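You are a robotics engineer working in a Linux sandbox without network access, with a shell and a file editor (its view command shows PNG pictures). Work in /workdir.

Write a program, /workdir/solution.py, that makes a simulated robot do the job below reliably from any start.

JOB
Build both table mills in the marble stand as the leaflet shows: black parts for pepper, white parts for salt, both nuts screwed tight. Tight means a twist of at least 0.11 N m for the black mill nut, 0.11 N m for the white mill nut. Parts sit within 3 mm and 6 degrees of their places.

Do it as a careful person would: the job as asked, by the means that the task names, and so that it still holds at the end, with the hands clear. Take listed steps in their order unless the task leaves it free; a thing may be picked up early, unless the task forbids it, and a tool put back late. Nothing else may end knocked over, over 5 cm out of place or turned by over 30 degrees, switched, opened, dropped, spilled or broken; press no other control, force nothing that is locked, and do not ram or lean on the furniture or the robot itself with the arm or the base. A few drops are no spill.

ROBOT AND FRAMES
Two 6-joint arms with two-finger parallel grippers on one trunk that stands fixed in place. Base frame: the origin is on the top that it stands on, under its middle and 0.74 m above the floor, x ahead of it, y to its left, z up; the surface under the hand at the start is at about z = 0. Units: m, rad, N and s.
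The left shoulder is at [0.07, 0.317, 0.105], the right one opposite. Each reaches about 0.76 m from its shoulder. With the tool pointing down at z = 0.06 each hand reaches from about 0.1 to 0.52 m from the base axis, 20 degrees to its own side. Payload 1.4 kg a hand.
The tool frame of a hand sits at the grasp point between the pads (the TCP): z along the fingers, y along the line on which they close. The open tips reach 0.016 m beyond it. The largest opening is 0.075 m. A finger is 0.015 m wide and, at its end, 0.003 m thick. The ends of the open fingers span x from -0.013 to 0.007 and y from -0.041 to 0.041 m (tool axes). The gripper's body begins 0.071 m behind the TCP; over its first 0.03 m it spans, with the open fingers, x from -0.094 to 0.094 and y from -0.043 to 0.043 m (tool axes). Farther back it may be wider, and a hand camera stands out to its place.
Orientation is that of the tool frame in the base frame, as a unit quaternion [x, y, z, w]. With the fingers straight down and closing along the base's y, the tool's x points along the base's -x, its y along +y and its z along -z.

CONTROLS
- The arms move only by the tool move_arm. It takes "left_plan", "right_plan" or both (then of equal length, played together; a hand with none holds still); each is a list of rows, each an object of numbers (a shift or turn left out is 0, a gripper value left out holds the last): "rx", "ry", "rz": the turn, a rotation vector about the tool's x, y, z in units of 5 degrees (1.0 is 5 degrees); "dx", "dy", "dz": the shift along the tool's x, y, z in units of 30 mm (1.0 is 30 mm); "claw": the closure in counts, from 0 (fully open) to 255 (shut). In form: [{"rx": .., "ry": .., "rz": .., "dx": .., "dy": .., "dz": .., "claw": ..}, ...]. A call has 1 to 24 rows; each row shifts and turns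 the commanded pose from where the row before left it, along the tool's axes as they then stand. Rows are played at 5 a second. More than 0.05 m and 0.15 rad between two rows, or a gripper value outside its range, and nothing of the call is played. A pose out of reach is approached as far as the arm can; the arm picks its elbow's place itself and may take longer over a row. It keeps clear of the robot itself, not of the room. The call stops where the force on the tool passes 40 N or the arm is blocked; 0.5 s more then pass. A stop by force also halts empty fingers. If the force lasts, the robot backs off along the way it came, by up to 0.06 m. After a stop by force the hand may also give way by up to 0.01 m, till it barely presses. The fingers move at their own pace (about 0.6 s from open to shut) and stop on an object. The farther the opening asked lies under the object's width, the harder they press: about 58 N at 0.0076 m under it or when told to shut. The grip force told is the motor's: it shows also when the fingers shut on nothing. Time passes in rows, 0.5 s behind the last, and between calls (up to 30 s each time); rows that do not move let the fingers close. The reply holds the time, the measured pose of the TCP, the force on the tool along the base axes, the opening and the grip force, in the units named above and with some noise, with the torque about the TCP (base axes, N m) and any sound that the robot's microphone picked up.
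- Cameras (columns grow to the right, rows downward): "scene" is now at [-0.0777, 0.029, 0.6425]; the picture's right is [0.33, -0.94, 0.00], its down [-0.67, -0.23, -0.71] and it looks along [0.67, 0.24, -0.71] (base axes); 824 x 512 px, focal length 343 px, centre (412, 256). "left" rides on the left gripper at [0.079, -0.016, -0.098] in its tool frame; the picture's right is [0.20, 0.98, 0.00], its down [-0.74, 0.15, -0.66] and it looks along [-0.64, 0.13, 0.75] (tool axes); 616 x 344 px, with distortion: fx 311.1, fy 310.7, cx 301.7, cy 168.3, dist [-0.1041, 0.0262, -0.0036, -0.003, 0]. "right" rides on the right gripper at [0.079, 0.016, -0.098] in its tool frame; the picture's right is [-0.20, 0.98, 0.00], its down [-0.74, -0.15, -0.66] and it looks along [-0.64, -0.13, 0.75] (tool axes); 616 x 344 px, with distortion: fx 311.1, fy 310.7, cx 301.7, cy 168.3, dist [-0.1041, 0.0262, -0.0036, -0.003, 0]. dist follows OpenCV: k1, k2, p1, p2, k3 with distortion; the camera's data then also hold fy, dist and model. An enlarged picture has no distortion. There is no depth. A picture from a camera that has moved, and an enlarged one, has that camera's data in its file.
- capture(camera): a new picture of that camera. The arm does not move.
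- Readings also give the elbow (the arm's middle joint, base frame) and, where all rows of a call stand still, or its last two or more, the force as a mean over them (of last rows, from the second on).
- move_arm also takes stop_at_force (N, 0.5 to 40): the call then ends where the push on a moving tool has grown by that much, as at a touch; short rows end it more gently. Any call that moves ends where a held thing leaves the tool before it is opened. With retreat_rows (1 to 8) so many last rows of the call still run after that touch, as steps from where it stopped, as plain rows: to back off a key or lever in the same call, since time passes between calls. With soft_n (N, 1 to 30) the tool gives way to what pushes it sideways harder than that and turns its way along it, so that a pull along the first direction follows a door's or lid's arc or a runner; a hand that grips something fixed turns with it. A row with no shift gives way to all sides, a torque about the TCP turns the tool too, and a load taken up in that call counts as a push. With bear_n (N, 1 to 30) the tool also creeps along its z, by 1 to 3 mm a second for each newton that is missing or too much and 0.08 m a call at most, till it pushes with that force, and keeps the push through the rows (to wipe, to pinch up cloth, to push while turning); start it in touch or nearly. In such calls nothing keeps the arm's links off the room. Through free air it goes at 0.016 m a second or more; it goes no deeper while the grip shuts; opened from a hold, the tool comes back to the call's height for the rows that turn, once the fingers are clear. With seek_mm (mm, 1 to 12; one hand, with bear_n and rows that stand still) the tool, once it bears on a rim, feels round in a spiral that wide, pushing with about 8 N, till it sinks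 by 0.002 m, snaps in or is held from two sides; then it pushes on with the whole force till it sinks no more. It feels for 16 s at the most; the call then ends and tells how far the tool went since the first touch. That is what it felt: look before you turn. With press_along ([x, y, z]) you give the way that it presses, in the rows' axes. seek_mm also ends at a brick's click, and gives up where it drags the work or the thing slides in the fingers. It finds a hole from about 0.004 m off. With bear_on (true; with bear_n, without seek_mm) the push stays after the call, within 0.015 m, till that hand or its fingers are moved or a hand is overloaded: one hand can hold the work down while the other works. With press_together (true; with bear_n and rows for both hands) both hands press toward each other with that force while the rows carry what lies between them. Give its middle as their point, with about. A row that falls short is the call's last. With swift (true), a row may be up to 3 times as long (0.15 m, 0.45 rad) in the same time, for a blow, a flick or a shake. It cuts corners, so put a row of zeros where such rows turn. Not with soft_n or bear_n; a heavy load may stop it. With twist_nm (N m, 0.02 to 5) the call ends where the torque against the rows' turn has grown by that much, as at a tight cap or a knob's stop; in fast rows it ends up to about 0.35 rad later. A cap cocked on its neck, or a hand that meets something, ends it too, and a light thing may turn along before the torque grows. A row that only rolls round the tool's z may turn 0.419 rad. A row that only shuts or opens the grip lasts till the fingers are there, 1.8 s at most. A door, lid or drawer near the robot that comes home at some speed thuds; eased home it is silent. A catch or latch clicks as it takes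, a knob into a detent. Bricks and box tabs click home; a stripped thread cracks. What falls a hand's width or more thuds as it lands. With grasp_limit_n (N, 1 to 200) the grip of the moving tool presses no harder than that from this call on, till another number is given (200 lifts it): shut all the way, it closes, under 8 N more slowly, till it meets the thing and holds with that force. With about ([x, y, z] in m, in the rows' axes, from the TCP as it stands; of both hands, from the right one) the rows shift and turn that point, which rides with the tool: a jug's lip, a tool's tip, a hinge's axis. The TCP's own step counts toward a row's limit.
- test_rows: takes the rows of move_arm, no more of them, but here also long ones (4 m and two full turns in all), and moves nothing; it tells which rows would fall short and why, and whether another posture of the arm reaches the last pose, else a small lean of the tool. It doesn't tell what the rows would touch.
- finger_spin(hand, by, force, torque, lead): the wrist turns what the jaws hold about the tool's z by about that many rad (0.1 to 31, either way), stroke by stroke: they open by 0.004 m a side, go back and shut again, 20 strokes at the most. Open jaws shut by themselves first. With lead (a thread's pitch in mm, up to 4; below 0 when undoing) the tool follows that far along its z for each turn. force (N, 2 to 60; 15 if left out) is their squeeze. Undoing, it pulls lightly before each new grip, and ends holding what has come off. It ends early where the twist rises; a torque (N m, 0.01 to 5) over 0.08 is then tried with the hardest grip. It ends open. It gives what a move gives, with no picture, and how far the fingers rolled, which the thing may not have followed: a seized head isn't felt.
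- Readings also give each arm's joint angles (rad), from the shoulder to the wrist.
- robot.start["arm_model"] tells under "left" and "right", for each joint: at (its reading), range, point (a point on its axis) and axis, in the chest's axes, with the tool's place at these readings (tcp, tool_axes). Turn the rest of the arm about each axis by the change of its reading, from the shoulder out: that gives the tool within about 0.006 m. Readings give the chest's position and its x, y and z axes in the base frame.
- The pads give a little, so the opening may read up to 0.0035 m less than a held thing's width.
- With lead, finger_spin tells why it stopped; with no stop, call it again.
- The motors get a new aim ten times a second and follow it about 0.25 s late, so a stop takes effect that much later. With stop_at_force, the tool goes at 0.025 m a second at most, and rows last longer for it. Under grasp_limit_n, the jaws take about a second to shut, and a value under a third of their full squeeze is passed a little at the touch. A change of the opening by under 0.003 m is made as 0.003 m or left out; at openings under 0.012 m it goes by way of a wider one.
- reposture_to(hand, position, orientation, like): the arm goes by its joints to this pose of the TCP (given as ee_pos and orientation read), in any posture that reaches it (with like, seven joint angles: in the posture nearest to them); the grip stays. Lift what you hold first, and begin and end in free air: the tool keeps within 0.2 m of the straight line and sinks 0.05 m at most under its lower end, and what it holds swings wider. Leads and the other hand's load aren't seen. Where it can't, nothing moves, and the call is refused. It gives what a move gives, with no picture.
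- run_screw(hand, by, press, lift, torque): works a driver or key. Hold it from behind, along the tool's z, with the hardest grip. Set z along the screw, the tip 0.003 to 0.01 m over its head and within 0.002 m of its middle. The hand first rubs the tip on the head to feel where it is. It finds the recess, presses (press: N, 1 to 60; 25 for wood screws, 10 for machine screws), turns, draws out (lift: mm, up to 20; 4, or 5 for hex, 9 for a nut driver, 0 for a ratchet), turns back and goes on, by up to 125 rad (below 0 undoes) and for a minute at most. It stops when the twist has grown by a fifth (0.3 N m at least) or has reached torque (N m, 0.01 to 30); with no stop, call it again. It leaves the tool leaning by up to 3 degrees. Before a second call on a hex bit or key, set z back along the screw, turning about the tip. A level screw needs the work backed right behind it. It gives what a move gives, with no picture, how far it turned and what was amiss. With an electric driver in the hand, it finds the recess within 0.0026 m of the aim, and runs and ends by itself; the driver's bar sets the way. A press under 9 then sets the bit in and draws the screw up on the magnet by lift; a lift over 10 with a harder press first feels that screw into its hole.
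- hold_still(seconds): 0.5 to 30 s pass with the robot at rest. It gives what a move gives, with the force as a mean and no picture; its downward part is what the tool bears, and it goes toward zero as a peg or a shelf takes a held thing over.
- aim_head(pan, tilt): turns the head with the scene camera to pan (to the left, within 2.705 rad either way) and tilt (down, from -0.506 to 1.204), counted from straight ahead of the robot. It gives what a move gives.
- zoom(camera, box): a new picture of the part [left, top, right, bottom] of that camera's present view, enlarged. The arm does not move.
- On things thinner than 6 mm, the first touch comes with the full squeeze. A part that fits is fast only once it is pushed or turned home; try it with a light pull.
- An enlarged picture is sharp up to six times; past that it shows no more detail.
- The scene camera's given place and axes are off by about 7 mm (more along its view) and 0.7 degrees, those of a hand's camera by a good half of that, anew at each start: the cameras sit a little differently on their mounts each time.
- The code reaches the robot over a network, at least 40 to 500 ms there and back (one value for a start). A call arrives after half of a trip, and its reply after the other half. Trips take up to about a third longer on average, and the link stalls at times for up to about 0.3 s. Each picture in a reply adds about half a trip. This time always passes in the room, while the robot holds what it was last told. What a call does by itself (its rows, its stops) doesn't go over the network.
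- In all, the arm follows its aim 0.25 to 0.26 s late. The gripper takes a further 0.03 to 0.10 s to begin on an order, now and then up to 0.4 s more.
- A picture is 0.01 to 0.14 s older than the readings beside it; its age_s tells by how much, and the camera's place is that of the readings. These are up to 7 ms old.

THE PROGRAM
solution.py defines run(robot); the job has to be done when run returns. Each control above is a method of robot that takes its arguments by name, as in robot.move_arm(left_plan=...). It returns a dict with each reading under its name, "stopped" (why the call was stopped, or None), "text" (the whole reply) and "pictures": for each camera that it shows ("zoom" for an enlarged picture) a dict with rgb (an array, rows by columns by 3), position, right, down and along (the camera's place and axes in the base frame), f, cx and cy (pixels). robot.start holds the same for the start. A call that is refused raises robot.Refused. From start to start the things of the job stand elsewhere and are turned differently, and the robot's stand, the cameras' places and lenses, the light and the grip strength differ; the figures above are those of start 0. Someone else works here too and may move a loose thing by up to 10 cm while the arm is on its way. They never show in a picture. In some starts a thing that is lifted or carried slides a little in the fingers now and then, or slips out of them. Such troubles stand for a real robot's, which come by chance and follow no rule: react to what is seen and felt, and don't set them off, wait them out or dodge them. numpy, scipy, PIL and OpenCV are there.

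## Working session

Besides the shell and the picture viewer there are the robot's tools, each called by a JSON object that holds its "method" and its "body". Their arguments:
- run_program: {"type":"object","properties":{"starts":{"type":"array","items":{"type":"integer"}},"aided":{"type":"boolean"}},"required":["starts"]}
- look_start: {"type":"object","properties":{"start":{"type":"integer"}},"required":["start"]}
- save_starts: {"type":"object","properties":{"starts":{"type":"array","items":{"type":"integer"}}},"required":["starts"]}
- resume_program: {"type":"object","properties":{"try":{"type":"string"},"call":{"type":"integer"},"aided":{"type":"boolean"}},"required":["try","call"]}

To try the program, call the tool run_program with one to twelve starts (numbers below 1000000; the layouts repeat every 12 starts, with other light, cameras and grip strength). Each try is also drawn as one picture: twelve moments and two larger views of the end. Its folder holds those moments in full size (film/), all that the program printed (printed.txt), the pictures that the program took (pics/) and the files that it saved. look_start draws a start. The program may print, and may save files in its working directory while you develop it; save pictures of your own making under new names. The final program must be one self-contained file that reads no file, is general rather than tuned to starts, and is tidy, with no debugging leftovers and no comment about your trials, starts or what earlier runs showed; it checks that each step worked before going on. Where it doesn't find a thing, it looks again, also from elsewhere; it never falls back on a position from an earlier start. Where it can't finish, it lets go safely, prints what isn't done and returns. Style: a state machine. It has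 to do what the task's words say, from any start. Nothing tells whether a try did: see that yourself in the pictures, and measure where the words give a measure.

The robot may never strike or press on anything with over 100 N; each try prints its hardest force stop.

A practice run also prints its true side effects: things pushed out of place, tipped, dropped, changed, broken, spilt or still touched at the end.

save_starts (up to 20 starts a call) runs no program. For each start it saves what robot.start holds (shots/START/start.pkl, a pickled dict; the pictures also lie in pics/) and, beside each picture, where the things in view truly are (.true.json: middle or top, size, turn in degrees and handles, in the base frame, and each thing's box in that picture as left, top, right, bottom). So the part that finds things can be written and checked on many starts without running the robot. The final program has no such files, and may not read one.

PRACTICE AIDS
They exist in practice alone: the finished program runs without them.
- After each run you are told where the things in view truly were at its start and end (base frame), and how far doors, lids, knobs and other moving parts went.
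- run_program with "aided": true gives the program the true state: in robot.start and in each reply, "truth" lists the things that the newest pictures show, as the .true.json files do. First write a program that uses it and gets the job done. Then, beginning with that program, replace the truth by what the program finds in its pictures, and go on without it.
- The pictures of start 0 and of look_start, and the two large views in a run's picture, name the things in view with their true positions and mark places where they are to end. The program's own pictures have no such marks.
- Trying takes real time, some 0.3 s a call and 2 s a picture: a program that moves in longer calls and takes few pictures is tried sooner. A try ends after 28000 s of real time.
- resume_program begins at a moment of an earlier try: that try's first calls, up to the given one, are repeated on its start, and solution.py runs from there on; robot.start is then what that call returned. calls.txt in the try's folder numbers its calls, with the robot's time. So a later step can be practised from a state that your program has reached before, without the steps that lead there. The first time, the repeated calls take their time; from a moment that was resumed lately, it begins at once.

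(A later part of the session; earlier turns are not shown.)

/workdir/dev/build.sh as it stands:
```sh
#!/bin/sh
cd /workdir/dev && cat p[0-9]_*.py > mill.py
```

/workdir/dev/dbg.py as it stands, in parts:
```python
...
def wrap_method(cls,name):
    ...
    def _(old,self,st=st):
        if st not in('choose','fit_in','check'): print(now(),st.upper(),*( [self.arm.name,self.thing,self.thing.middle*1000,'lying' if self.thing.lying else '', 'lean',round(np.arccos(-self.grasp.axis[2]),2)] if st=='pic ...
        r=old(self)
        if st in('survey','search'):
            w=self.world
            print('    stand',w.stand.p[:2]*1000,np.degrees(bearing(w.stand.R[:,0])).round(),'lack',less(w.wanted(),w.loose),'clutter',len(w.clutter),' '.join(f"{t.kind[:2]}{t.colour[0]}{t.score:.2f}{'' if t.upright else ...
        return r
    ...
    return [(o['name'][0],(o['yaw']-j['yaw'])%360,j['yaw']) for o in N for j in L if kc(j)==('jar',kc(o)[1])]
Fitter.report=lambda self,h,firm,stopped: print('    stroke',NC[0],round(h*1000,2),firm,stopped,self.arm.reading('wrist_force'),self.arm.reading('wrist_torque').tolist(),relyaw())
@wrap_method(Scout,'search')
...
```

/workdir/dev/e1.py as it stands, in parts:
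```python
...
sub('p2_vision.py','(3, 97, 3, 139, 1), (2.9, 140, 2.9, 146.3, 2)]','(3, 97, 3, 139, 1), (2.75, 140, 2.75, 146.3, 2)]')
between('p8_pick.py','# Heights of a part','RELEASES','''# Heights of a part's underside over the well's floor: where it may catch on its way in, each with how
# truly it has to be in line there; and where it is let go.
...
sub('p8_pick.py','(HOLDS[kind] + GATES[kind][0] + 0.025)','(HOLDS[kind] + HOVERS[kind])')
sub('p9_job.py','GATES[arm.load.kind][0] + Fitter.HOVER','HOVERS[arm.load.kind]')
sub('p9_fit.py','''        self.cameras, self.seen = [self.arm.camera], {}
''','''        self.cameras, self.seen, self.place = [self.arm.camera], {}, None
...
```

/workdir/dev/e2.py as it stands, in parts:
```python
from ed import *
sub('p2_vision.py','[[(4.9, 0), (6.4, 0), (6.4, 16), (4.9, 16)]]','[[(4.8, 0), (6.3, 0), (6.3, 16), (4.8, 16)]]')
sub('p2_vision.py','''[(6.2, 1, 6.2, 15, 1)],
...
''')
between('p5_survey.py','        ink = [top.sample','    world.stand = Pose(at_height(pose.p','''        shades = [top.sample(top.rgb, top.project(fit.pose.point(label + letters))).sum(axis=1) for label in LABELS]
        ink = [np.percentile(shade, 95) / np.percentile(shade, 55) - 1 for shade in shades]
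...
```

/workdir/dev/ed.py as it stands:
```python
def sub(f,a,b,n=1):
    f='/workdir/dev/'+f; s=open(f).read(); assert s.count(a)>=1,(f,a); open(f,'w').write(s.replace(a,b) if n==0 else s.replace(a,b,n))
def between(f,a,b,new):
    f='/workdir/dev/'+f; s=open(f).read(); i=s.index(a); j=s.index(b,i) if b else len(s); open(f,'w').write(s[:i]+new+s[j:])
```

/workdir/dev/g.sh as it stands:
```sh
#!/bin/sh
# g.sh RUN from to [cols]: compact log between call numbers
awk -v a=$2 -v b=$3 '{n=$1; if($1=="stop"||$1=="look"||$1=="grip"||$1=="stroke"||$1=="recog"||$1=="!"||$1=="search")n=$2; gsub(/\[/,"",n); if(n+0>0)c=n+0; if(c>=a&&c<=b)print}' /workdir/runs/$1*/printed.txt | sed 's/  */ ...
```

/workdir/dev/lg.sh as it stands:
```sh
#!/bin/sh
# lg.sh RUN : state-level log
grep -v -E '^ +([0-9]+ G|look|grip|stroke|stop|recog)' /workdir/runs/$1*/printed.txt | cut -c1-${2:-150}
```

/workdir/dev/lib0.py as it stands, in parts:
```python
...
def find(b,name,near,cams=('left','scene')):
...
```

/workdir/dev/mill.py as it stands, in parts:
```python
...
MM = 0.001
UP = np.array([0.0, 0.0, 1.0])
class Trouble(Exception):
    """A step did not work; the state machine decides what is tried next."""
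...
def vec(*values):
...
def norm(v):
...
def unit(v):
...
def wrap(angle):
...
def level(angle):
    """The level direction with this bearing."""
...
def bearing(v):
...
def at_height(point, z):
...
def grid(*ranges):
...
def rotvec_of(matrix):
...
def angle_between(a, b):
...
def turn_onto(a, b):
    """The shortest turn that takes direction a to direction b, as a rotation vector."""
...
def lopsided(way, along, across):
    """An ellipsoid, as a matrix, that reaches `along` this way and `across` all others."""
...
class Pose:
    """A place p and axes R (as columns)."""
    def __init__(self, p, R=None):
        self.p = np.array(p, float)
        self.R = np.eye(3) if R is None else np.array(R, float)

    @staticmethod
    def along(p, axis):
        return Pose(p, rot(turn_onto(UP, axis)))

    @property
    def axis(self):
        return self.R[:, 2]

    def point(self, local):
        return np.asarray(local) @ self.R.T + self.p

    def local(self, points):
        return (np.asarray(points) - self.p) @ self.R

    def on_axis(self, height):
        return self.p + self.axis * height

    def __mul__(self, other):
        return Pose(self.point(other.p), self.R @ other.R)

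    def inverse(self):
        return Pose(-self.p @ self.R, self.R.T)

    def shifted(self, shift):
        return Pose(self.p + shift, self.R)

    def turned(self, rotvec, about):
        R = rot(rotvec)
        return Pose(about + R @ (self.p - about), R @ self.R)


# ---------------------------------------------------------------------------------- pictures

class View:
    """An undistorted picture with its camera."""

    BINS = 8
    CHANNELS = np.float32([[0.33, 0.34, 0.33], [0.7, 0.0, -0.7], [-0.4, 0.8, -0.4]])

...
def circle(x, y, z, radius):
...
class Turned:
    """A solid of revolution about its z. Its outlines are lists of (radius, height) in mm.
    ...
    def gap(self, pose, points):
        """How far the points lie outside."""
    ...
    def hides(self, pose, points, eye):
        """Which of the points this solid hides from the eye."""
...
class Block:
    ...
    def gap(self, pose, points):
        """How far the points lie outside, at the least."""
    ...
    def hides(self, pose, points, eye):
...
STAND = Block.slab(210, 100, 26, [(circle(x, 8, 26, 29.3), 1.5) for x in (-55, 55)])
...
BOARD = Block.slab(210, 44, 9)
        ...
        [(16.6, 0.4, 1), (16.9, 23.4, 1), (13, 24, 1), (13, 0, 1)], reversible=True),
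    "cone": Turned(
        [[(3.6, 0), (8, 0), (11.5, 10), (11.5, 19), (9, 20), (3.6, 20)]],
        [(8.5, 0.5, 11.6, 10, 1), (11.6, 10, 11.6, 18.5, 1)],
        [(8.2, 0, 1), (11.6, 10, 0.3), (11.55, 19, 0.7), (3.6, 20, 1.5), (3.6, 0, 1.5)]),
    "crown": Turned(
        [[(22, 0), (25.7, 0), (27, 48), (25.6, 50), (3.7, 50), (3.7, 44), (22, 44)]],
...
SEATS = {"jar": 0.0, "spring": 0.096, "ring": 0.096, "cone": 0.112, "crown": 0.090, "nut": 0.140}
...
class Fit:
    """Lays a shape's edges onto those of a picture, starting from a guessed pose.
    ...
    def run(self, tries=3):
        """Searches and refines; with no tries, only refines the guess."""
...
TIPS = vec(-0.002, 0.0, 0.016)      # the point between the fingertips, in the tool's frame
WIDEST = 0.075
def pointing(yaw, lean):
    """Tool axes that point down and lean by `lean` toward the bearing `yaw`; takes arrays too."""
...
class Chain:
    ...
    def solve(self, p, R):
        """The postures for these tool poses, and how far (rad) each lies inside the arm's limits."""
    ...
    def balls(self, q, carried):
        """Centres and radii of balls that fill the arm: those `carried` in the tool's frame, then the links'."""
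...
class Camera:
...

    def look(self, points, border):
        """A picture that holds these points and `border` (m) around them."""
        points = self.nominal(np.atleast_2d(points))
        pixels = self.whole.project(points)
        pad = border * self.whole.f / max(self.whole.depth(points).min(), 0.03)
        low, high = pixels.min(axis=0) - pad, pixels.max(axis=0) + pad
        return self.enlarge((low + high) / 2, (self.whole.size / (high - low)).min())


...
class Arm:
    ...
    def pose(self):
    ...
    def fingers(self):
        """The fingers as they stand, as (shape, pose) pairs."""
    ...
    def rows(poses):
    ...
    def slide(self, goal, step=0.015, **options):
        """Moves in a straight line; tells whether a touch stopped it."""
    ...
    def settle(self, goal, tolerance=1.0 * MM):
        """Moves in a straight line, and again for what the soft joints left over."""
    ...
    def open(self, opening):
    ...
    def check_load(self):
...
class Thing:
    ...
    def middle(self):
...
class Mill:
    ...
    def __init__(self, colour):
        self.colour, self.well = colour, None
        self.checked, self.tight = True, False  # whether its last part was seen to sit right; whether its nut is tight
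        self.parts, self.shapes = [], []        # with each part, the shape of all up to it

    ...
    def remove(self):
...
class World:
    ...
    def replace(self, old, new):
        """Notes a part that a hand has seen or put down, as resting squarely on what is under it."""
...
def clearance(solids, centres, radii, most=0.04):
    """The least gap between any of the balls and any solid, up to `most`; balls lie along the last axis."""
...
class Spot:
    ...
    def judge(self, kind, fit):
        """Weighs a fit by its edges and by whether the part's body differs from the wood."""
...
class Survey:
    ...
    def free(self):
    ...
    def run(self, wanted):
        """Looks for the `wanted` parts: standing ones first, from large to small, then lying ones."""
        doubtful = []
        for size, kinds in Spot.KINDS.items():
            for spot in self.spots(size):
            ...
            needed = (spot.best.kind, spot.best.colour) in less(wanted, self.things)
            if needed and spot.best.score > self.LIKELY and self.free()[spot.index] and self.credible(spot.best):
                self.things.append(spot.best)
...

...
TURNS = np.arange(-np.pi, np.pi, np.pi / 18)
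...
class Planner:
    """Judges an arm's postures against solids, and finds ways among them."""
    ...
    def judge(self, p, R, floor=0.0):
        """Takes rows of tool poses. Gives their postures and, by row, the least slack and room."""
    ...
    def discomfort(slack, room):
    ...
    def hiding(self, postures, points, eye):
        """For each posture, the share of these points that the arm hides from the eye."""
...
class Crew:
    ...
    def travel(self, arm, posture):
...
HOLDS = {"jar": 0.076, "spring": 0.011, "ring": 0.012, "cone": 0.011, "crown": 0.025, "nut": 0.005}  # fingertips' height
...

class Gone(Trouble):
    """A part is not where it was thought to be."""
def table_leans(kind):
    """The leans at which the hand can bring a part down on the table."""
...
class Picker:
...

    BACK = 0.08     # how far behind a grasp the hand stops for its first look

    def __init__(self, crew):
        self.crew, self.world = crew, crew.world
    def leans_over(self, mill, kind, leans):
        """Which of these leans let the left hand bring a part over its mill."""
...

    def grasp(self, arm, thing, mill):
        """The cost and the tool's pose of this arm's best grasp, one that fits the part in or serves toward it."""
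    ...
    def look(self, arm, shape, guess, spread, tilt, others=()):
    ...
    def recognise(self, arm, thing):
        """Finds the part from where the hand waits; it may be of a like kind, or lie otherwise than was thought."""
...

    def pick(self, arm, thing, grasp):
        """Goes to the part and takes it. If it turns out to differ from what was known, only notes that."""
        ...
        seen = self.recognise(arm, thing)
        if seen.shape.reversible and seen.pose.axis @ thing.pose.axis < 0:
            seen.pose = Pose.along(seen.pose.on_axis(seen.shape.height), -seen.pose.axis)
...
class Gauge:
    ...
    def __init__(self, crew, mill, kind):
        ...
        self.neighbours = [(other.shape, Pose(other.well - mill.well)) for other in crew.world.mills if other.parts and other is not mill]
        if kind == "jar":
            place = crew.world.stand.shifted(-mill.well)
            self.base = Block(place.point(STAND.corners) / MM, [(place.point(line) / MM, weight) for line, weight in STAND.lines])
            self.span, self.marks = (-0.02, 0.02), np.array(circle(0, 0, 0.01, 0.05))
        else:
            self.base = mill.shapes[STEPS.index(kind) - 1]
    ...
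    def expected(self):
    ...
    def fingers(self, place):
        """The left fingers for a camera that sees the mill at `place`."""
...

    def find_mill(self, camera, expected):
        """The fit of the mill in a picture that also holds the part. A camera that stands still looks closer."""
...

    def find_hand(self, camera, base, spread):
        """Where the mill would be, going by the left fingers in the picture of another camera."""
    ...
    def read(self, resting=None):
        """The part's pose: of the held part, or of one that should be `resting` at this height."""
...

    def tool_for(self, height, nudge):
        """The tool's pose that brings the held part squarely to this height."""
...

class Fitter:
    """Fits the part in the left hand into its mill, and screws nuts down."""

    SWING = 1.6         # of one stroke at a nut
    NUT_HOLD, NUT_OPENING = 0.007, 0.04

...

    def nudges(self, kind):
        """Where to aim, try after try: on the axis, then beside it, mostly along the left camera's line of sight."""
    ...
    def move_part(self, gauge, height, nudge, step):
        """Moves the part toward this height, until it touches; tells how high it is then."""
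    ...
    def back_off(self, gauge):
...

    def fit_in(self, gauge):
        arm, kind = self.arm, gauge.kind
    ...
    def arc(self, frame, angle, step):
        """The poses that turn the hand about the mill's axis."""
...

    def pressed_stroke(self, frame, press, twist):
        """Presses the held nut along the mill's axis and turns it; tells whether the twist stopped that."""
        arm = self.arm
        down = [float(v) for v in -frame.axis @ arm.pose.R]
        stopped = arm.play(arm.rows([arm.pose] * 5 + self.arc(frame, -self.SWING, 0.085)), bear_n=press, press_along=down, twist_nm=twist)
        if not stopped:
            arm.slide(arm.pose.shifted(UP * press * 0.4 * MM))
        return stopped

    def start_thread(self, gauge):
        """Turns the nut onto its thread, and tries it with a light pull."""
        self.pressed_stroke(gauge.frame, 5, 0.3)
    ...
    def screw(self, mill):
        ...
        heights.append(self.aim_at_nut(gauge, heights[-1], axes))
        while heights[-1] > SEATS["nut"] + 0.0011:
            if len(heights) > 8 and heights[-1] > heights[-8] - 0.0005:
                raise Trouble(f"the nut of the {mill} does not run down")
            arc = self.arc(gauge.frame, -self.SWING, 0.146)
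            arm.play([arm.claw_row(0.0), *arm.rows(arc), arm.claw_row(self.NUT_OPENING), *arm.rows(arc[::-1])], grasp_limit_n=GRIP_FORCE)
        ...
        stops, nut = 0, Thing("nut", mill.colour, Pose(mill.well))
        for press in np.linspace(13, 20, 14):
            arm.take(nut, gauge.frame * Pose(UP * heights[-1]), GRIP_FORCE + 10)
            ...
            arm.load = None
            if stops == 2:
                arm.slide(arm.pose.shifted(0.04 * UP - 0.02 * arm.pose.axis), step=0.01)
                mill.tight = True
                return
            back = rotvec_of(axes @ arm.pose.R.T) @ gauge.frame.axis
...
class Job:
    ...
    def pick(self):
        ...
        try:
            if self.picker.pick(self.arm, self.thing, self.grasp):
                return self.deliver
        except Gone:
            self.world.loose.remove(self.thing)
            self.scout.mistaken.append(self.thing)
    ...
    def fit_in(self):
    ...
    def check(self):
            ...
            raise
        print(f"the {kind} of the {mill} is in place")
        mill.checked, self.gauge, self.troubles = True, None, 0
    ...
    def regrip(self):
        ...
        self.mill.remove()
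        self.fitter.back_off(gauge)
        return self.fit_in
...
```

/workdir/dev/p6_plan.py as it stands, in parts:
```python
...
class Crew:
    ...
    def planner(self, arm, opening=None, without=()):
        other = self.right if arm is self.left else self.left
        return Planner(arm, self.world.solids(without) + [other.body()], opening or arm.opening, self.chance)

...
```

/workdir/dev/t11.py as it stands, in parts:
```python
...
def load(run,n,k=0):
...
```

```bash
cd /workdir/dev && cat > /tmp/e.py <<'E'
import sys; sys.path.insert(0,'/workdir/dev')
from ed import *
# --- tables
between('p8_pick.py','HOLDS = ','class Gone','''HOLDS = {"jar": 0.076, "spring": 0.011, "ring": 0.012, "cone": 0.009, "crown": 0.025, "nut": 0.005}  # fingertips' height
TOPPLES = {"jar": 0.25, "spring": 0.55, "ring": 0.8, "cone": 0.5, "crown": 0.65, "nut": 0.8}   # tilts that it rights itself from
GRIP_FORCE = 30
# Heights of a part's underside over the well's floor: where it may catch on its way in, each with the
# play that it has there; and where it is let go.
GATES = {"jar": [(0.014, 1.2 * MM)], "spring": [(0.148, 1.5 * MM), (0.140, 0.7 * MM)],
         "ring": [(0.148, 4 * MM), (0.102, 0.95 * MM)], "cone": [(0.148, 1.5 * MM), (0.140, 0.6 * MM)],
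         "crown": [(0.148, 4 * MM), (0.103, 1.2 * MM), (0.096, 0.7 * MM)], "nut": [(0.149, 1.2 * MM)]}
HOVERS = {kind: gates[0][0] + 0.025 for kind, gates in GATES.items()}
RELEASES = {"jar": 0.0, "spring": 0.112, "ring": 0.096, "cone": 0.120, "crown": 0.090, "nut": 0.146}


''')
between('p2_vision.py','    "cone": Turned(','    "crown": Turned(','''    "cone": Turned(
        [[(3.6, 0), (8.2, 0), (11.7, 10), (11.7, 19), (9, 20), (3.6, 20)]],
        [(8.65, 0.5, 11.8, 10, 1), (11.8, 10, 11.8, 18.5, 1)],
        [(8.35, 0, 1), (11.8, 10, 0.3), (11.75, 19, 0.7), (3.65, 20, 1.5), (3.65, 0, 1.5)]),
''')
# --- grasp
between('p8_pick.py','    def grasp(self','    def look(self','''    def planner_for(self, arm, thing, opening):
        floor = thing.middle[2] - thing.rest_height
        return self.crew.planner(arm, opening, without=(thing, BOARD if floor > 0.005 else None, STAND if floor > 0.02 else None)), floor

    @staticmethod
    def unseen(arm, thing, p, R, solids):
        """For each pose of the tool, the share of the part that is hidden from the hand's camera."""
        eyes = p + R @ arm.camera.place
        return np.mean([np.any([shape.hides(pose, eyes, point) for shape, pose in solids], axis=0)
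                        for point in thing.middle + circle(0, 0, 0.003, thing.shape.radius + 0.003)[:40:10]], axis=0)

    def grasp(self, arm, thing, mill):
        """The cost and the tool's pose of this arm's best grasp, one that fits the part in or serves toward it."""
        shape, kind, axis = thing.shape, thing.kind, thing.pose.axis
        planner, floor = self.planner_for(arm, thing, thing.opening)
        yaws = bearing(axis) + vec(0, np.pi) if thing.lying else TURNS + self.crew.chance.uniform(0, 0.17)
        leans = np.arange(0.5 if kind == "jar" else 0.1, 0.66, 0.05) if thing.upright else np.arange(-0.5, 0.66, 0.05)
        yaw, lean = grid(yaws, leans)
        R = pointing(yaw, lean)
        if thing.upright:
            tips = thing.pose.on_axis(HOLDS[kind])
            direct = np.tile(self.leans_over(mill, kind, leans), len(yaws)) & (arm is self.crew.left)
            cost = np.abs(lean - 0.35) + 1.5 * ~direct
        else:
            tips = at_height(thing.middle, floor + min(HOLDS[kind], HOLDS["nut"] if shape.height < 0.03 else 1))
            if thing.lying:
                depth = np.clip((shape.radius - 0.001 - 0.008 * np.abs(np.sin(lean))) / np.cos(lean), 0, 0.012)
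                tips = thing.pose.on_axis(min(shape.height / 2, 0.065)) + R[..., 2] * depth[:, None]
            up = -np.einsum("nij,i->nj", R, axis)
            wanted = np.arctan2(up[:, 0], up[:, 2])[:, None] + np.pi * np.arange(1 + shape.reversible)
            cost = 3 * np.abs(wrap(wanted[..., None] - table_leans(kind))).min(axis=(1, 2))
        p = tips - R @ TIPS
        ways = [p - R[..., 2] * back for back in np.linspace(0, self.BACK, 5)] + [p + UP * 0.03]
        q, slack, room = planner.judge(np.stack(ways, axis=1), R[:, None], floor)
        cost = cost + 2 * sum(self.unseen(arm, thing, ways[k], R, planner.solids) for k in (0, 4))
        cost += planner.discomfort(slack, room) + 0.25 * np.abs(q[:, 0, 5]) + self.crew.chance.uniform(0, 0.1 + thing.tries, len(p))
        cost[room < -0.003] = np.inf
        best = np.argmin(cost)
        return cost[best], Pose(p[best], R[best])

    def choose(self, things, mill):
        """The arm, the part and the grasp that promise the least trouble; no grasp if none is free."""
        for spare in (0.02, 0.012):
            for thing in things:
                thing.opening = min(2 * thing.shape.radius + spare, WIDEST)
            options = [(*self.grasp(arm, thing, mill), arm, thing) for thing in things for arm in self.crew.arms]
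            cost, grasp, arm, thing = min(options, key=lambda option: option[0] + option[3].tries - option[3].score)
            if np.isfinite(cost):
                return arm, thing, grasp
        return arm, thing, None

    def push(self, arm, thing):
        """The cost, the first pose and the stroke of the push with shut fingers that best gets a part into the open."""
        planner, floor = self.planner_for(arm, thing, 0.0)
        ways = np.array([level(angle) for angle in TURNS[::2]])
        path = thing.middle + ways[:, None] * np.linspace(0, self.STROKE, 6)[:, None]
        space = clearance(planner.solids, path[:, :, None], thing.shape.radius, most=0.06)
        ways, gain = (values[space.min(axis=1) > min(space[0, 0], 0.002) - 0.001] for values in (ways, space[:, -1]))
        if not len(ways):
            return np.inf, None, None
        number, yaw, lean = grid(np.arange(len(ways)), TURNS[::2] + self.crew.chance.uniform(0, 0.35), (-0.3, 0.0, 0.3, 0.55))
        way, R = ways[number], pointing(yaw, lean)
        behind = ((thing.middle - thing.pose.point(thing.shape.corners)) @ way.T).max(axis=0)
        p = at_height(thing.middle, floor + 0.006) - way * (behind[:, None] + 0.012) - R @ TIPS
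        stations = [p - R[..., 2] * back for back in (self.BACK, 0.04, 0.02)] + [p + way * self.STROKE * t for t in (0, 0.3, 0.7, 1)]
        q, slack, room = planner.judge(np.stack(stations, axis=1), R[:, None], floor)
        on_part = clearance([(thing.shape, thing.pose)], *planner.chain.balls(q[:, :4], planner.carried)).min(axis=1)
        cost = planner.discomfort(slack, room) - 40 * gain[number] + 4 * self.unseen(arm, thing, stations[0], R, planner.solids)
        cost += 4 * np.sum(way * unit(thing.middle - self.crew.left.chain.base), axis=1) * (norm(thing.middle - self.crew.left.chain.base) - 0.33)
        cost[(room < -0.003) | (on_part < 0)] = np.inf
        best = np.argmin(cost)
        return cost[best], Pose(p[best], R[best]), way[best] * (self.STROKE + 0.006)

    def shove(self, thing):
        """Pushes a part out of a place where no grasp gets at it."""
        cost, start, stroke, arm = min(((*self.push(arm, thing), arm) for arm in self.crew.arms), key=lambda option: option[0])
        if not np.isfinite(cost):
            raise Trouble(f"neither hand can get at the {thing}")
        arm.open(0.04)
        start = start.shifted(self.find(arm, thing, start).middle - thing.middle)
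        arm.open(0.0)
        arm.settle(start.shifted(-start.axis * 0.03), 0.002)
        if not arm.slide(start, step=0.005, stop_at_force=12):
            arm.slide(start.shifted(stroke), step=0.004, stop_at_force=12)
        arm.slide(arm.pose.shifted(-arm.pose.axis * 0.06), step=0.01)
        self.world.loose.remove(thing)

''')
sub('p8_pick.py','''for its first look
''','''for its first look
    STROKE = 0.05   # of a push
''')
between('p8_pick.py','    def pick(self','        if seen.shape.reversible and','''    def find(self, arm, thing, goal):
        """Brings the hand to a pose just behind the goal, and looks at the part from there."""
        waiting = goal.shifted(-goal.axis * self.BACK)
        self.crew.travel(arm, arm.chain.solve(waiting.p, waiting.R)[0])
        return self.recognise(arm, thing)

    def pick(self, arm, thing, grasp):
        """Goes to the part and takes it. If it turns out to differ from what was known, only notes that."""
        thing.tries += 0.3
        arm.open(thing.opening)
        seen = self.find(arm, thing, grasp)
''')
between('p9_job.py','        try:\n            if self.picker.pick','        except Gone:\n            self.world.loose.remove','''        try:
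            if self.grasp is None:
                self.troubles += 1
                self.picker.shove(self.thing)
                return self.survey
            if self.picker.pick(self.arm, self.thing, self.grasp):
                return self.deliver
''')
sub('dbg.py',"'lean',round(np.arccos(-self.grasp.axis[2]),2)]","'lean',self.grasp and round(np.arcsin(-self.grasp.R[2,0]),2)]")
# --- survey
sub('p5_survey.py','''            if needed and spot.best.score > self.LIKELY and''','''            near = norm(spot.best.middle - self.world.stand.p) < 0.7
            if needed and near and spot.best.score > self.LIKELY and''')
# --- gauge
between('p9_fit.py','    def find_mill(self','    def find_hand(self','''    def fit_mill(self, camera, part, close, guesses):
        """Fits the mill, in a picture that also holds the part, by guesses of (pose, spread, tilt) until one does well."""
        place, spread, _ = guesses[0]
        part = place * part
        marks = [part.on_axis(-0.025), part.on_axis(0.028), place.on_axis(GATES[self.kind][0][0] - 0.02)] if close else place.point(self.marks)
        view = camera.look(np.vstack([marks, part.point(self.part.corners)]), 2 * np.max(spread))
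        screens = self.screens(camera, place) + self.fingers(place) + [(self.part, part)]
        best = None
        for guess in guesses:
            if best is None or best.score < 0.75:
                fit = Fit(view, self.base, *guess, screens, self.span).run()
                best = fit if best is None or fit.score > best.score + 0.06 else best
        return best

    def find_mill(self, camera, expected):
        """The fit of the mill for this camera. At first sight, a camera errs most in where it points."""
        own, well = camera is self.arm.camera, Pose(self.mill.well)
        guesses = [(self.frame if own else self.seen.get(camera.name), 0.003, 0.015)]
        if camera.name not in self.seen:
            fit = self.fit_mill(camera, expected(), False, [(well, 0.014, 0.06)])
            height, eye = np.mean(self.span), fit.view.eye
            aimed = well.turned(turn_onto(well.on_axis(height) - eye, fit.pose.on_axis(height) - eye), eye)
            guesses = [(aimed, lopsided(aimed.p - eye, 0.006, 0.003), lopsided(aimed.p - eye, 0.05, 0.02))] * (not own) + [(fit.pose, 0.003, 0.015)]
            self.frame = fit.pose if own else self.frame
        if own or camera.name not in self.seen:
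            fit = self.fit_mill(camera, expected(), False, guesses)
            self.seen[camera.name] = fit.pose
        if not own:
            place = self.seen[camera.name]
            fit = self.fit_mill(camera, expected(), self.kind != "jar", [(place, vec(0.002, 0.002, rise), 0.004) for rise in (0.0004, 0.003)])
        if fit.score < 0.42:
            del self.seen[camera.name]
            return None
        self.seen[camera.name] = fit.pose
        self.frame = fit.pose if own else self.frame
        return fit

''')
between('p9_fit.py','    def tool_for(self','class Fitter','''    @property
    def spot(self):
        """How far off the mill's axis the part was last seen."""
        return at_height(self.place.on_axis(self.key), 0)

    def tool_for(self, height, spot):
        """The tool's pose that brings the held part squarely to this height."""
        held = self.arm.pose * self.arm.grip
        turn, key = turn_onto(held.axis, self.frame.axis), held.on_axis(self.key)
        turn *= np.clip(1 - 0.012 / (norm(turn) + 1e-9), 0, 1)
        return self.arm.pose.turned(turn, key).shifted(spot + UP * (height + self.key) - self.frame.local(key))


class Aim:
    """Where a mill's axis lies in a gauge's readings, which are a little off; each try at a gate tells more."""

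    SPOTS = np.stack(grid(*[np.linspace(-4, 4, 33) * MM] * 2, [0.0]), axis=1)

    def __init__(self):
        self.belief = (1 + (norm(self.SPOTS) / (1.6 * MM)) ** 2) ** -2.5

    def chances(self, spots, play):
        """Of getting through from each of these spots, for each place that the axis may have."""
        return 0.5 + 0.5 * np.tanh((play - cdist(spots, self.SPOTS)) / (0.5 * MM))

    def best(self, play):
        return self.SPOTS[np.argmax(self.chances(self.SPOTS, play) @ self.belief)]

    def note(self, spot, play, passed):
        chance = self.chances(spot[None], play)[0]
        self.belief *= 0.15 + (chance if passed else 1 - chance)


''')
between('p9_fit.py','    def nudges(self','    def fit_in(self','''    def move_part(self, gauge, height, aim):
        """Moves the part to this height and toward the aim; a small miss only in part, as the joints stick and slip."""
        miss = gauge.spot - aim
        self.arm.slide(gauge.tool_for(height, aim + 0.3 * miss * (norm(miss) < 0.0025)), step=0.006, stop_at_force=self.SAFE)
        self.arm.check_load()
        gauge.read()

    def align(self, gauge, gate, aim, play):
        """Brings the part in line just over a gate, sinking a little with each correction."""
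        tolerance = max(0.8 * play, 0.9 * MM)
        for clear in (0.011, 0.008, 0.006, 0.005, 0.004, 0.004, 0.004, None):
            miss, tilt, over = norm(gauge.spot - aim), angle_between(gauge.place.axis, UP), gauge.place.p[2] - gate
            if max(miss / tolerance, tilt / 0.035) < (1 if clear else 2.5) and 0.001 < over < 0.009:
                return
            if clear:
                self.move_part(gauge, gate + np.clip(over, 0.004, clear), aim)
        raise Trouble(f"the {gauge.kind} does not come in line with the {gauge.mill}")

    def peck(self, gauge, rise, shift, sink):
        """Lifts the part, shifts it and pushes it down, by steps from where the arm was told to be; tells whether the force stopped that."""
        steps = [UP * rise * t for t in (0, 0.5, 1)] + [shift + UP * (rise - sink * t) for t in (0, 0, 0.4, 0.7, 1)]
        stopped = self.arm.play(self.arm.rows([self.arm.pose.shifted(step) for step in steps]), stop_at_force=self.SAFE)
        self.arm.check_load()
        gauge.read()
        return stopped

    def pass_gate(self, gauge, gate, play, aim):
        """Tries the part at a gate with short pushes, each time where it most likely gets through."""
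        for _ in range(4):
            self.align(gauge, gate, aim.best(play), play)
            if play > 3 * MM:
                return
            rise, sink = 0.0, gauge.place.p[2] - gate + self.PUSH
            for _ in range(4):
                stopped = self.peck(gauge, rise, 0.8 * (aim.best(play) - gauge.spot), sink)
                passed = gauge.place.p[2] < gate - 0.002
                aim.note(gauge.spot, play, passed)
                if passed:
                    return
                if stopped:
                    break
                rise = sink = self.PUSH + 0.004
            self.lift(gauge, 0.005 + self.PUSH * (not stopped))
        raise Trouble(f"the {gauge.kind} keeps catching on the {gauge.mill}")

    def lift(self, gauge, rise):
        self.arm.slide(self.arm.pose.shifted(UP * rise), step=0.004)
        gauge.read()

    def insert(self, gauge):
        """Takes the part through its gates and down to where it is let go, the higher the more it has slid up in the fingers."""
        kind, aim, height = gauge.kind, Aim(), gauge.read().p[2]
        for gate, play in GATES[kind]:
            if gate < height + 0.003:
                self.pass_gate(gauge, gate, play, aim)
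        slid = np.clip(HOLDS[kind] - self.arm.grip.local(TIPS)[2], 0, 0.005) * (kind in ("spring", "cone"))
        if gauge.place.p[2] > RELEASES[kind] + slid + 0.0015:
            self.arm.slide(gauge.tool_for(RELEASES[kind] + slid - 0.001, (gauge.spot + aim.best(play)) / 2), step=0.004, stop_at_force=12)

''')
sub('p9_fit.py','''    SWING = 1.6         # of one stroke at a nut
''','''    PUSH = 0.0055       # how far past a gate a part is told to go
    SAFE = 20           # N; the force that stops a part's moves over a mill
    SWING = 1.6         # of one stroke at a nut
''')
sub('p9_job.py','self.fitter.back_off(gauge)','self.fitter.lift(gauge, 0.007)')
sub('p9_fit.py','''        if kind == "jar":
            cost += 1.5 * planner.hiding(q[:, 1], mill.well + circle(0, 0, 0.014, 0.04)[::4], self.crew.head.whole.eye)
''','''        if kind == "jar":
            cost += 1.5 * planner.hiding(q[:, 1], mill.well + circle(0, 0, 0.014, 0.04)[::4], self.crew.head.whole.eye)
        else:
            cost += 0.8 * unit(R[:, 0] @ self.arm.camera.sight * vec(1, 1, 0))[:, 1] ** 2     # the right camera looks along y
''')
# --- screw
between('p9_fit.py','    def pressed_stroke(self','    def start_thread','''    def pressed_stroke(self, frame, press, twist):
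        """Presses the held nut along the mill's axis and turns it; tells whether the twist stopped that at once."""
        arm, before = self.arm, self.arm.pose
        down = [float(v) for v in -frame.axis @ arm.pose.R]
        stopped = arm.play(arm.rows([arm.pose] * 5 + self.arc(frame, -self.SWING, 0.085)), bear_n=press, press_along=down, twist_nm=twist)
        if not stopped:
            arm.slide(arm.pose.shifted(UP * press * 0.4 * MM))
        self.turned = norm(rotvec_of(arm.pose.R @ before.R.T))
        return stopped and self.turned < 0.35

''')
between('p9_fit.py','        while heights[-1] > SEATS["nut"] + 0.0011:','            arc = self.arc(gauge.frame, -self.SWING, 0.146)','''        while heights[-1] > SEATS["nut"] + 0.0011 and (len(heights) < 8 or heights[-1] < heights[-7] - 0.0005):
''')
sub('p9_fit.py','for press in np.linspace(13, 20, 14):','for press in np.minimum(np.linspace(13, 25, 30), 19):')
sub('p9_fit.py','''            if stops == 2:
''','''            if stops == 2:
                if heights[-1] > SEATS["nut"] + 0.002:
                    raise Trouble(f"the nut of the {mill} jams above its seat")
''')
sub('dbg.py',"round(h*1000,2),firm,stopped,","round(h*1000,2),round(firm),stopped,round(getattr(self,'turned',0),2),")
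E
python /tmp/e.py && cat >> dbg.py <<'E'
@wrap_method(Aim,'note')
def _(old,self,spot,play,passed):
    old(self,spot,play,passed); print('      peck',NC[0],'ok' if passed else 'MISS',spot[:2]*1000,'play',round(play*1000,2),'next',self.best(play)[:2]*1000)
@wrap_method(Picker,'shove')
def _(old,self,thing):
    print('    shove',thing); return old(self,thing)
E
sed -i 's/stop|recog)/stop|recog|peck)/' lg.sh; sed -i 's/\$1=="search"/$1=="search"||$1=="peck"/' g.sh; sh build.sh; cat > t17.py <<'E'
import pickle,sys,time,numpy as np,mill
from mill import *
np.set_printoptions(precision=2,suppress=True,linewidth=170)
for f,kind in(('018_start5/snap/444.pkl',('cone','white')),('018_start0/snap/404.pkl',('spring','steel'))):
    job=pickle.load(open('../runs/'+f,'rb')); w=job.world
    t=[t for t in w.loose if (t.kind,t.colour)==kind][0]; t0=time.time()
    a,_,g=job.picker.choose([t],w.mills[1]); print(t,a.name,g and g.axis,t.opening,time.time()-t0)
    for a in job.crew.arms:
        c,s,k=job.picker.push(a,t); print('  ',a.name,c,s and (s.point(TIPS)-t.middle)*1000,s and s.axis,k,time.time()-t0)
E
python t17.py
```

```text
white cone left None 0.035 0.7087562084197998
   left inf [-23.49   0.    -4.  ] [ 0.29  0.06 -0.96] [ 0.06 -0.    0.  ] 0.8600003719329834
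   right inf [-23.49   0.    -4.  ] [ 0.29  0.04 -0.96] [ 0.06 -0.    0.  ] 0.9202828407287598
steel spring left None 0.0246 0.10256767272949219
   left inf [16.46 13.82 -0.3 ] [ 0.3   0.01 -0.96] [-0.04 -0.04  0.  ] 0.20382189750671387
   right inf [16.46 13.82 -0.3 ] [ 0.28  0.08 -0.96] [-0.04 -0.04  0.  ] 0.2685544490814209
```

```bash
cd /workdir/dev && cat > t17.py <<'E'
import pickle,sys,numpy as np,mill
from mill import *
np.set_printoptions(precision=1,suppress=True,linewidth=170)
for f,kind in(('018_start5/snap/444.pkl',('cone','white')),('018_start0/snap/404.pkl',('spring','steel'))):
    job=pickle.load(open('../runs/'+f,'rb')); w=job.world
    t=[t for t in w.loose if (t.kind,t.colour)==kind][0]
    old=Planner.judge
    def j(self,p,R,floor=0.):
        q,slack,room=r=old(self,p,R,floor); print(len(p),(slack>.04).sum(),(room>-.5).sum())
        for i in np.argsort(-room)[:15:5]:
            c,rad=self.chain.balls(q[i],self.carried); best=[]
            for s,pp in self.solids+[(t.shape,t.pose)]:
                g=(s.gap(pp,c.reshape(-1,3)).reshape(c.shape[:2])-rad)[:4 if s is t.shape else 9,:-2]; k=np.unravel_index(g.argmin(),g.shape)
                best.append((g.min(),type(s).__name__,round(getattr(s,'height',0)*1000),k,self.carried[k[1]]*1000 if k[1]<len(self.carried) else 'link'))
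            best.sort(key=lambda b:b[0]); z=R[i,0,:,2]
            print(f'  room {room[i]*1000:.0f} slack {slack[i]:.2f} yaw {bearing(R[i,0,:,1])-np.pi/2:.2f} lean {np.arcsin(-R[i,0,2,0]):.2f}',[(round(b[0]*1000),b[1],b[2],int(b[3][0]),b[4]) for b in best[:2]])
        return r
    Planner.judge=j
    job.picker.push(job.crew.left,t); Planner.judge=old
E
python t17.py
```

```text
648 398 398
  room -10 slack 0.29 yaw -4.10 lean -0.30 [(-10, 'Block', 26, 5, array([ 2. , 25.4,  1. ,  8.8])), (-7, 'Block', 1000, 0, 'link')]
  room -13 slack 0.26 yaw -0.95 lean 0.55 [(-13, 'Turned', 148, 3, array([-80. ,   0. , -72. ,  25.1])), (-13, 'Block', 26, 4, array([  0. , -23.4,  12. ,   6.4]))]
  room -15 slack 0.39 yaw -0.26 lean 0.55 [(-15, 'Block', 26, 4, array([  0. , -23.4,  12. ,   6.4])), (-13, 'Turned', 148, 4, array([-81. , -27.4, -57. ,  20.7]))]
576 148 148
  room -6 slack 0.40 yaw 0.51 lean 0.30 [(-7, 'Turned', 16, 3, array([  0. , -18.1,  12. ,   6.1])), (-6, 'Turned', 17, 5, array([ 2. , 20.1,  1. ,  8.5]))]
  room -6 slack 0.26 yaw 0.86 lean 0.30 [(-6, 'Turned', 17, 4, array([ 2. , 20.1,  1. ,  8.5])), (-3, 'Turned', 16, 3, array([  0. , -18.1,  12. ,   6.1]))]
  room -6 slack 0.15 yaw -1.23 lean 0.30 [(-6, 'Turned', 17, 5, array([  2. , -20.1,   1. ,   8.5])), (-4, 'Block', 265, 3, array([ 0. , 18.1, 12. ,  6.1]))]
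```

```bash
cd /workdir/dev && python - <<'E'
from ed import *
sub('p6_plan.py','opening or arm.opening','arm.opening if opening is None else opening')
E
sh build.sh; python t17.py
```

```text
648 398 398
  room -2 slack 0.24 yaw -3.75 lean -0.30 [(-2, 'Block', 26, 3, array([  0. ,   7. , -15. ,  11.9])), (3, 'Turned', 20, 3, array([ 2., -4.,  1.,  8.]))]
  room -7 slack 0.29 yaw -4.10 lean -0.30 [(-7, 'Block', 1000, 0, 'link'), (-6, 'Turned', 148, 3, array([  86. ,  -18. , -106. ,   31.1]))]
  room -9 slack 0.07 yaw 0.44 lean -0.30 [(-11, 'Turned', 20, 3, array([-12. ,  -3. ,   0. ,   9.1])), (-9, 'Turned', 148, 3, array([ -4. , -30. , -72. ,  23.6]))]
576 148 148
  room 3 slack 0.05 yaw -1.58 lean 0.30 [(2, 'Turned', 16, 3, array([2., 4., 1., 8.])), (3, 'Turned', 17, 4, array([ 2., -4.,  1.,  8.]))]
  room 2 slack 0.19 yaw 0.86 lean 0.30 [(2, 'Turned', 17, 4, array([2., 4., 1., 8.])), (5, 'Block', 265, 6, array([-80. , -30. , -72. ,  25.3]))]
  room 0 slack 0.08 yaw 1.21 lean 0.30 [(0, 'Turned', 17, 4, array([2., 4., 1., 8.])), (2, 'Turned', 16, 3, array([ 2., -4.,  1.,  8.]))]
```

```bash
cd /workdir/dev && python - <<'E'
from ed import *
between('p8_pick.py','        number, yaw, lean = grid(np.arange(len(ways))','        stations = [p - R','''        number = self.crew.chance.integers(len(ways), size=2000)
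        yaw, lean, gap, aside = self.crew.chance.uniform((-np.pi, -0.45, 0.008, -0.4), (np.pi, 0.65, 0.02, 0.4), (2000, 4)).T
        way, R = ways[number], pointing(yaw, lean)
        gap += ((thing.middle - thing.pose.point(thing.shape.corners)) @ way.T).max(axis=0)
        p = at_height(thing.middle, floor + 0.006) - way * gap[:, None] + np.cross(UP, way) * aside[:, None] * thing.shape.radius - R @ TIPS
''')
sub('p8_pick.py',"- 40 * gain[number] + 4 *","- 40 * gain[number] + 2 * np.abs(aside) + 4 *")
sub('p8_pick.py',"way[best] * (self.STROKE + 0.006)","way[best] * self.STROKE")
sub('p8_pick.py',"STROKE = 0.05   #","STROKE = 0.055  #")
E
sh build.sh; python t17.py | cut -c1-60; cat > sm.py <<'E'
"""sm.py RUN : one line per insertion + troubles"""
import sys,glob,re
for f in sorted(glob.glob(f'/workdir/runs/{sys.argv[1]}*/printed.txt')):
    L=open(f).read().split('\n'); out=[]; pk=''; reads=0; st=[]; t=''; err=[]
    for l in L:
        s=l.strip()
        m=re.match(r'\[(\d+) t(\d+) cpu(\d+)\]',s)
        if m: t=m.group(1)
        if s.startswith('peck'): pk+='o' if ' ok ' in s else 'x'
        elif re.match(r'\d+ G',s):
            reads+=1; m=re.match(r'\d+ G \[(.*?)\].*?true \[(.*?)\]',s)
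            if m:
                a,b=[[float(v) for v in g.split()] for g in m.groups()]; err.append(((a[0]-b[0])**2+(a[1]-b[1])**2)**.5)
        elif s.startswith('stroke'): st.append(s.split())
        elif s.endswith('is in place'):
            e=sorted(err[-4:]); out.append(f"{s.split()[1][:2]}{s.split()[4][0]}:{pk}/{reads}"+(f"e{e[len(e)//2]:.1f}" if e else '')); pk='';reads=0; err=[]
        elif s.endswith('is tight'):
            out.append(f"tight({sum(x[3]=='0' for x in st)}+{','.join(x[5][1:] if x[5][0]=='0' else x[5][:3] for x in st if x[3]!='0')} h{st[-1][2]})"); st=[];reads=0;err=[]
        elif re.match(r'(\w+: |not done|Traceback|\w+Error|both mills|shove|the .* does not sit)',s): out.append(f'\n   @{t} {pk} {s[:90]}\n  '); pk=''
        elif s.startswith('!'): out.append('\n   '+s[:100]+'\n  ')
        elif s.startswith('search'): out.append('S'+s.split()[1])
        elif s.endswith('END'): out.append(s)
    print(f.split('/')[-2],' '.join(out).replace('\n   \n','\n'))
E
python sm.py 018_start3
```

```text
2000 1185 1185
  room -5 slack 0.27 yaw 0.63 lean -0.06 [(-8, 'Turned', 20,
  room -7 slack 0.20 yaw 0.55 lean -0.14 [(-7, 'Turned', 148
  room -8 slack 0.30 yaw -0.14 lean 0.65 [(-8, 'Block', 26, 
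2000 496 496
  room 6 slack 0.12 yaw -1.47 lean 0.38 [(6, 'Turned', 16, 3
  room 5 slack 0.05 yaw -4.42 lean -0.04 [(5, 'Turned', 17, 
  room 4 slack 0.23 yaw -1.11 lean 0.28 [(4, 'Turned', 17, 5
018_start3 jap:/7e1.5 jas:/8e1.0 spp:/8e1.1 sps:/8e0.6 rip:/8e0.3 ris:/11e1.1 cop:/17e1.0 
   @423  fit_in: the cone keeps catching on the salt mill
   cos:/77e1.1 
   @682  pick: the steel crown was lost from sight
   crp:/10e0.8 
   @756  pick: the fingers did not get round the steel crown
   crs:/8e1.0 nup:/7e0.9 tight(0+[-1,[-1,[-1,[1.,[-1,[-0,[1.,[,[-0,[-0,[-0,[-1,[-1,[0.,[-0,[-0,[-1,[-1,[-2,[-2,[-0,[-1,[-2,[-0,[-1,[-2,[-1 h140.09) 
   @1032  fit_in: the nut did not take the thread of the salt mill
   nus:/36e1.6 tight(0+[-1,[-1,[-0,[-1,[-0,[,[-2,[-1,[-1,[-2,[-0,[-1,[-1,[-0,[-0,[-1,[-1,[-1,[-1,[-0,[-0,[-0,[-2,[-1,[,[-1 h140.18) 
   @1257  both mills are built
   [1259 t1492 cpu153] END
```

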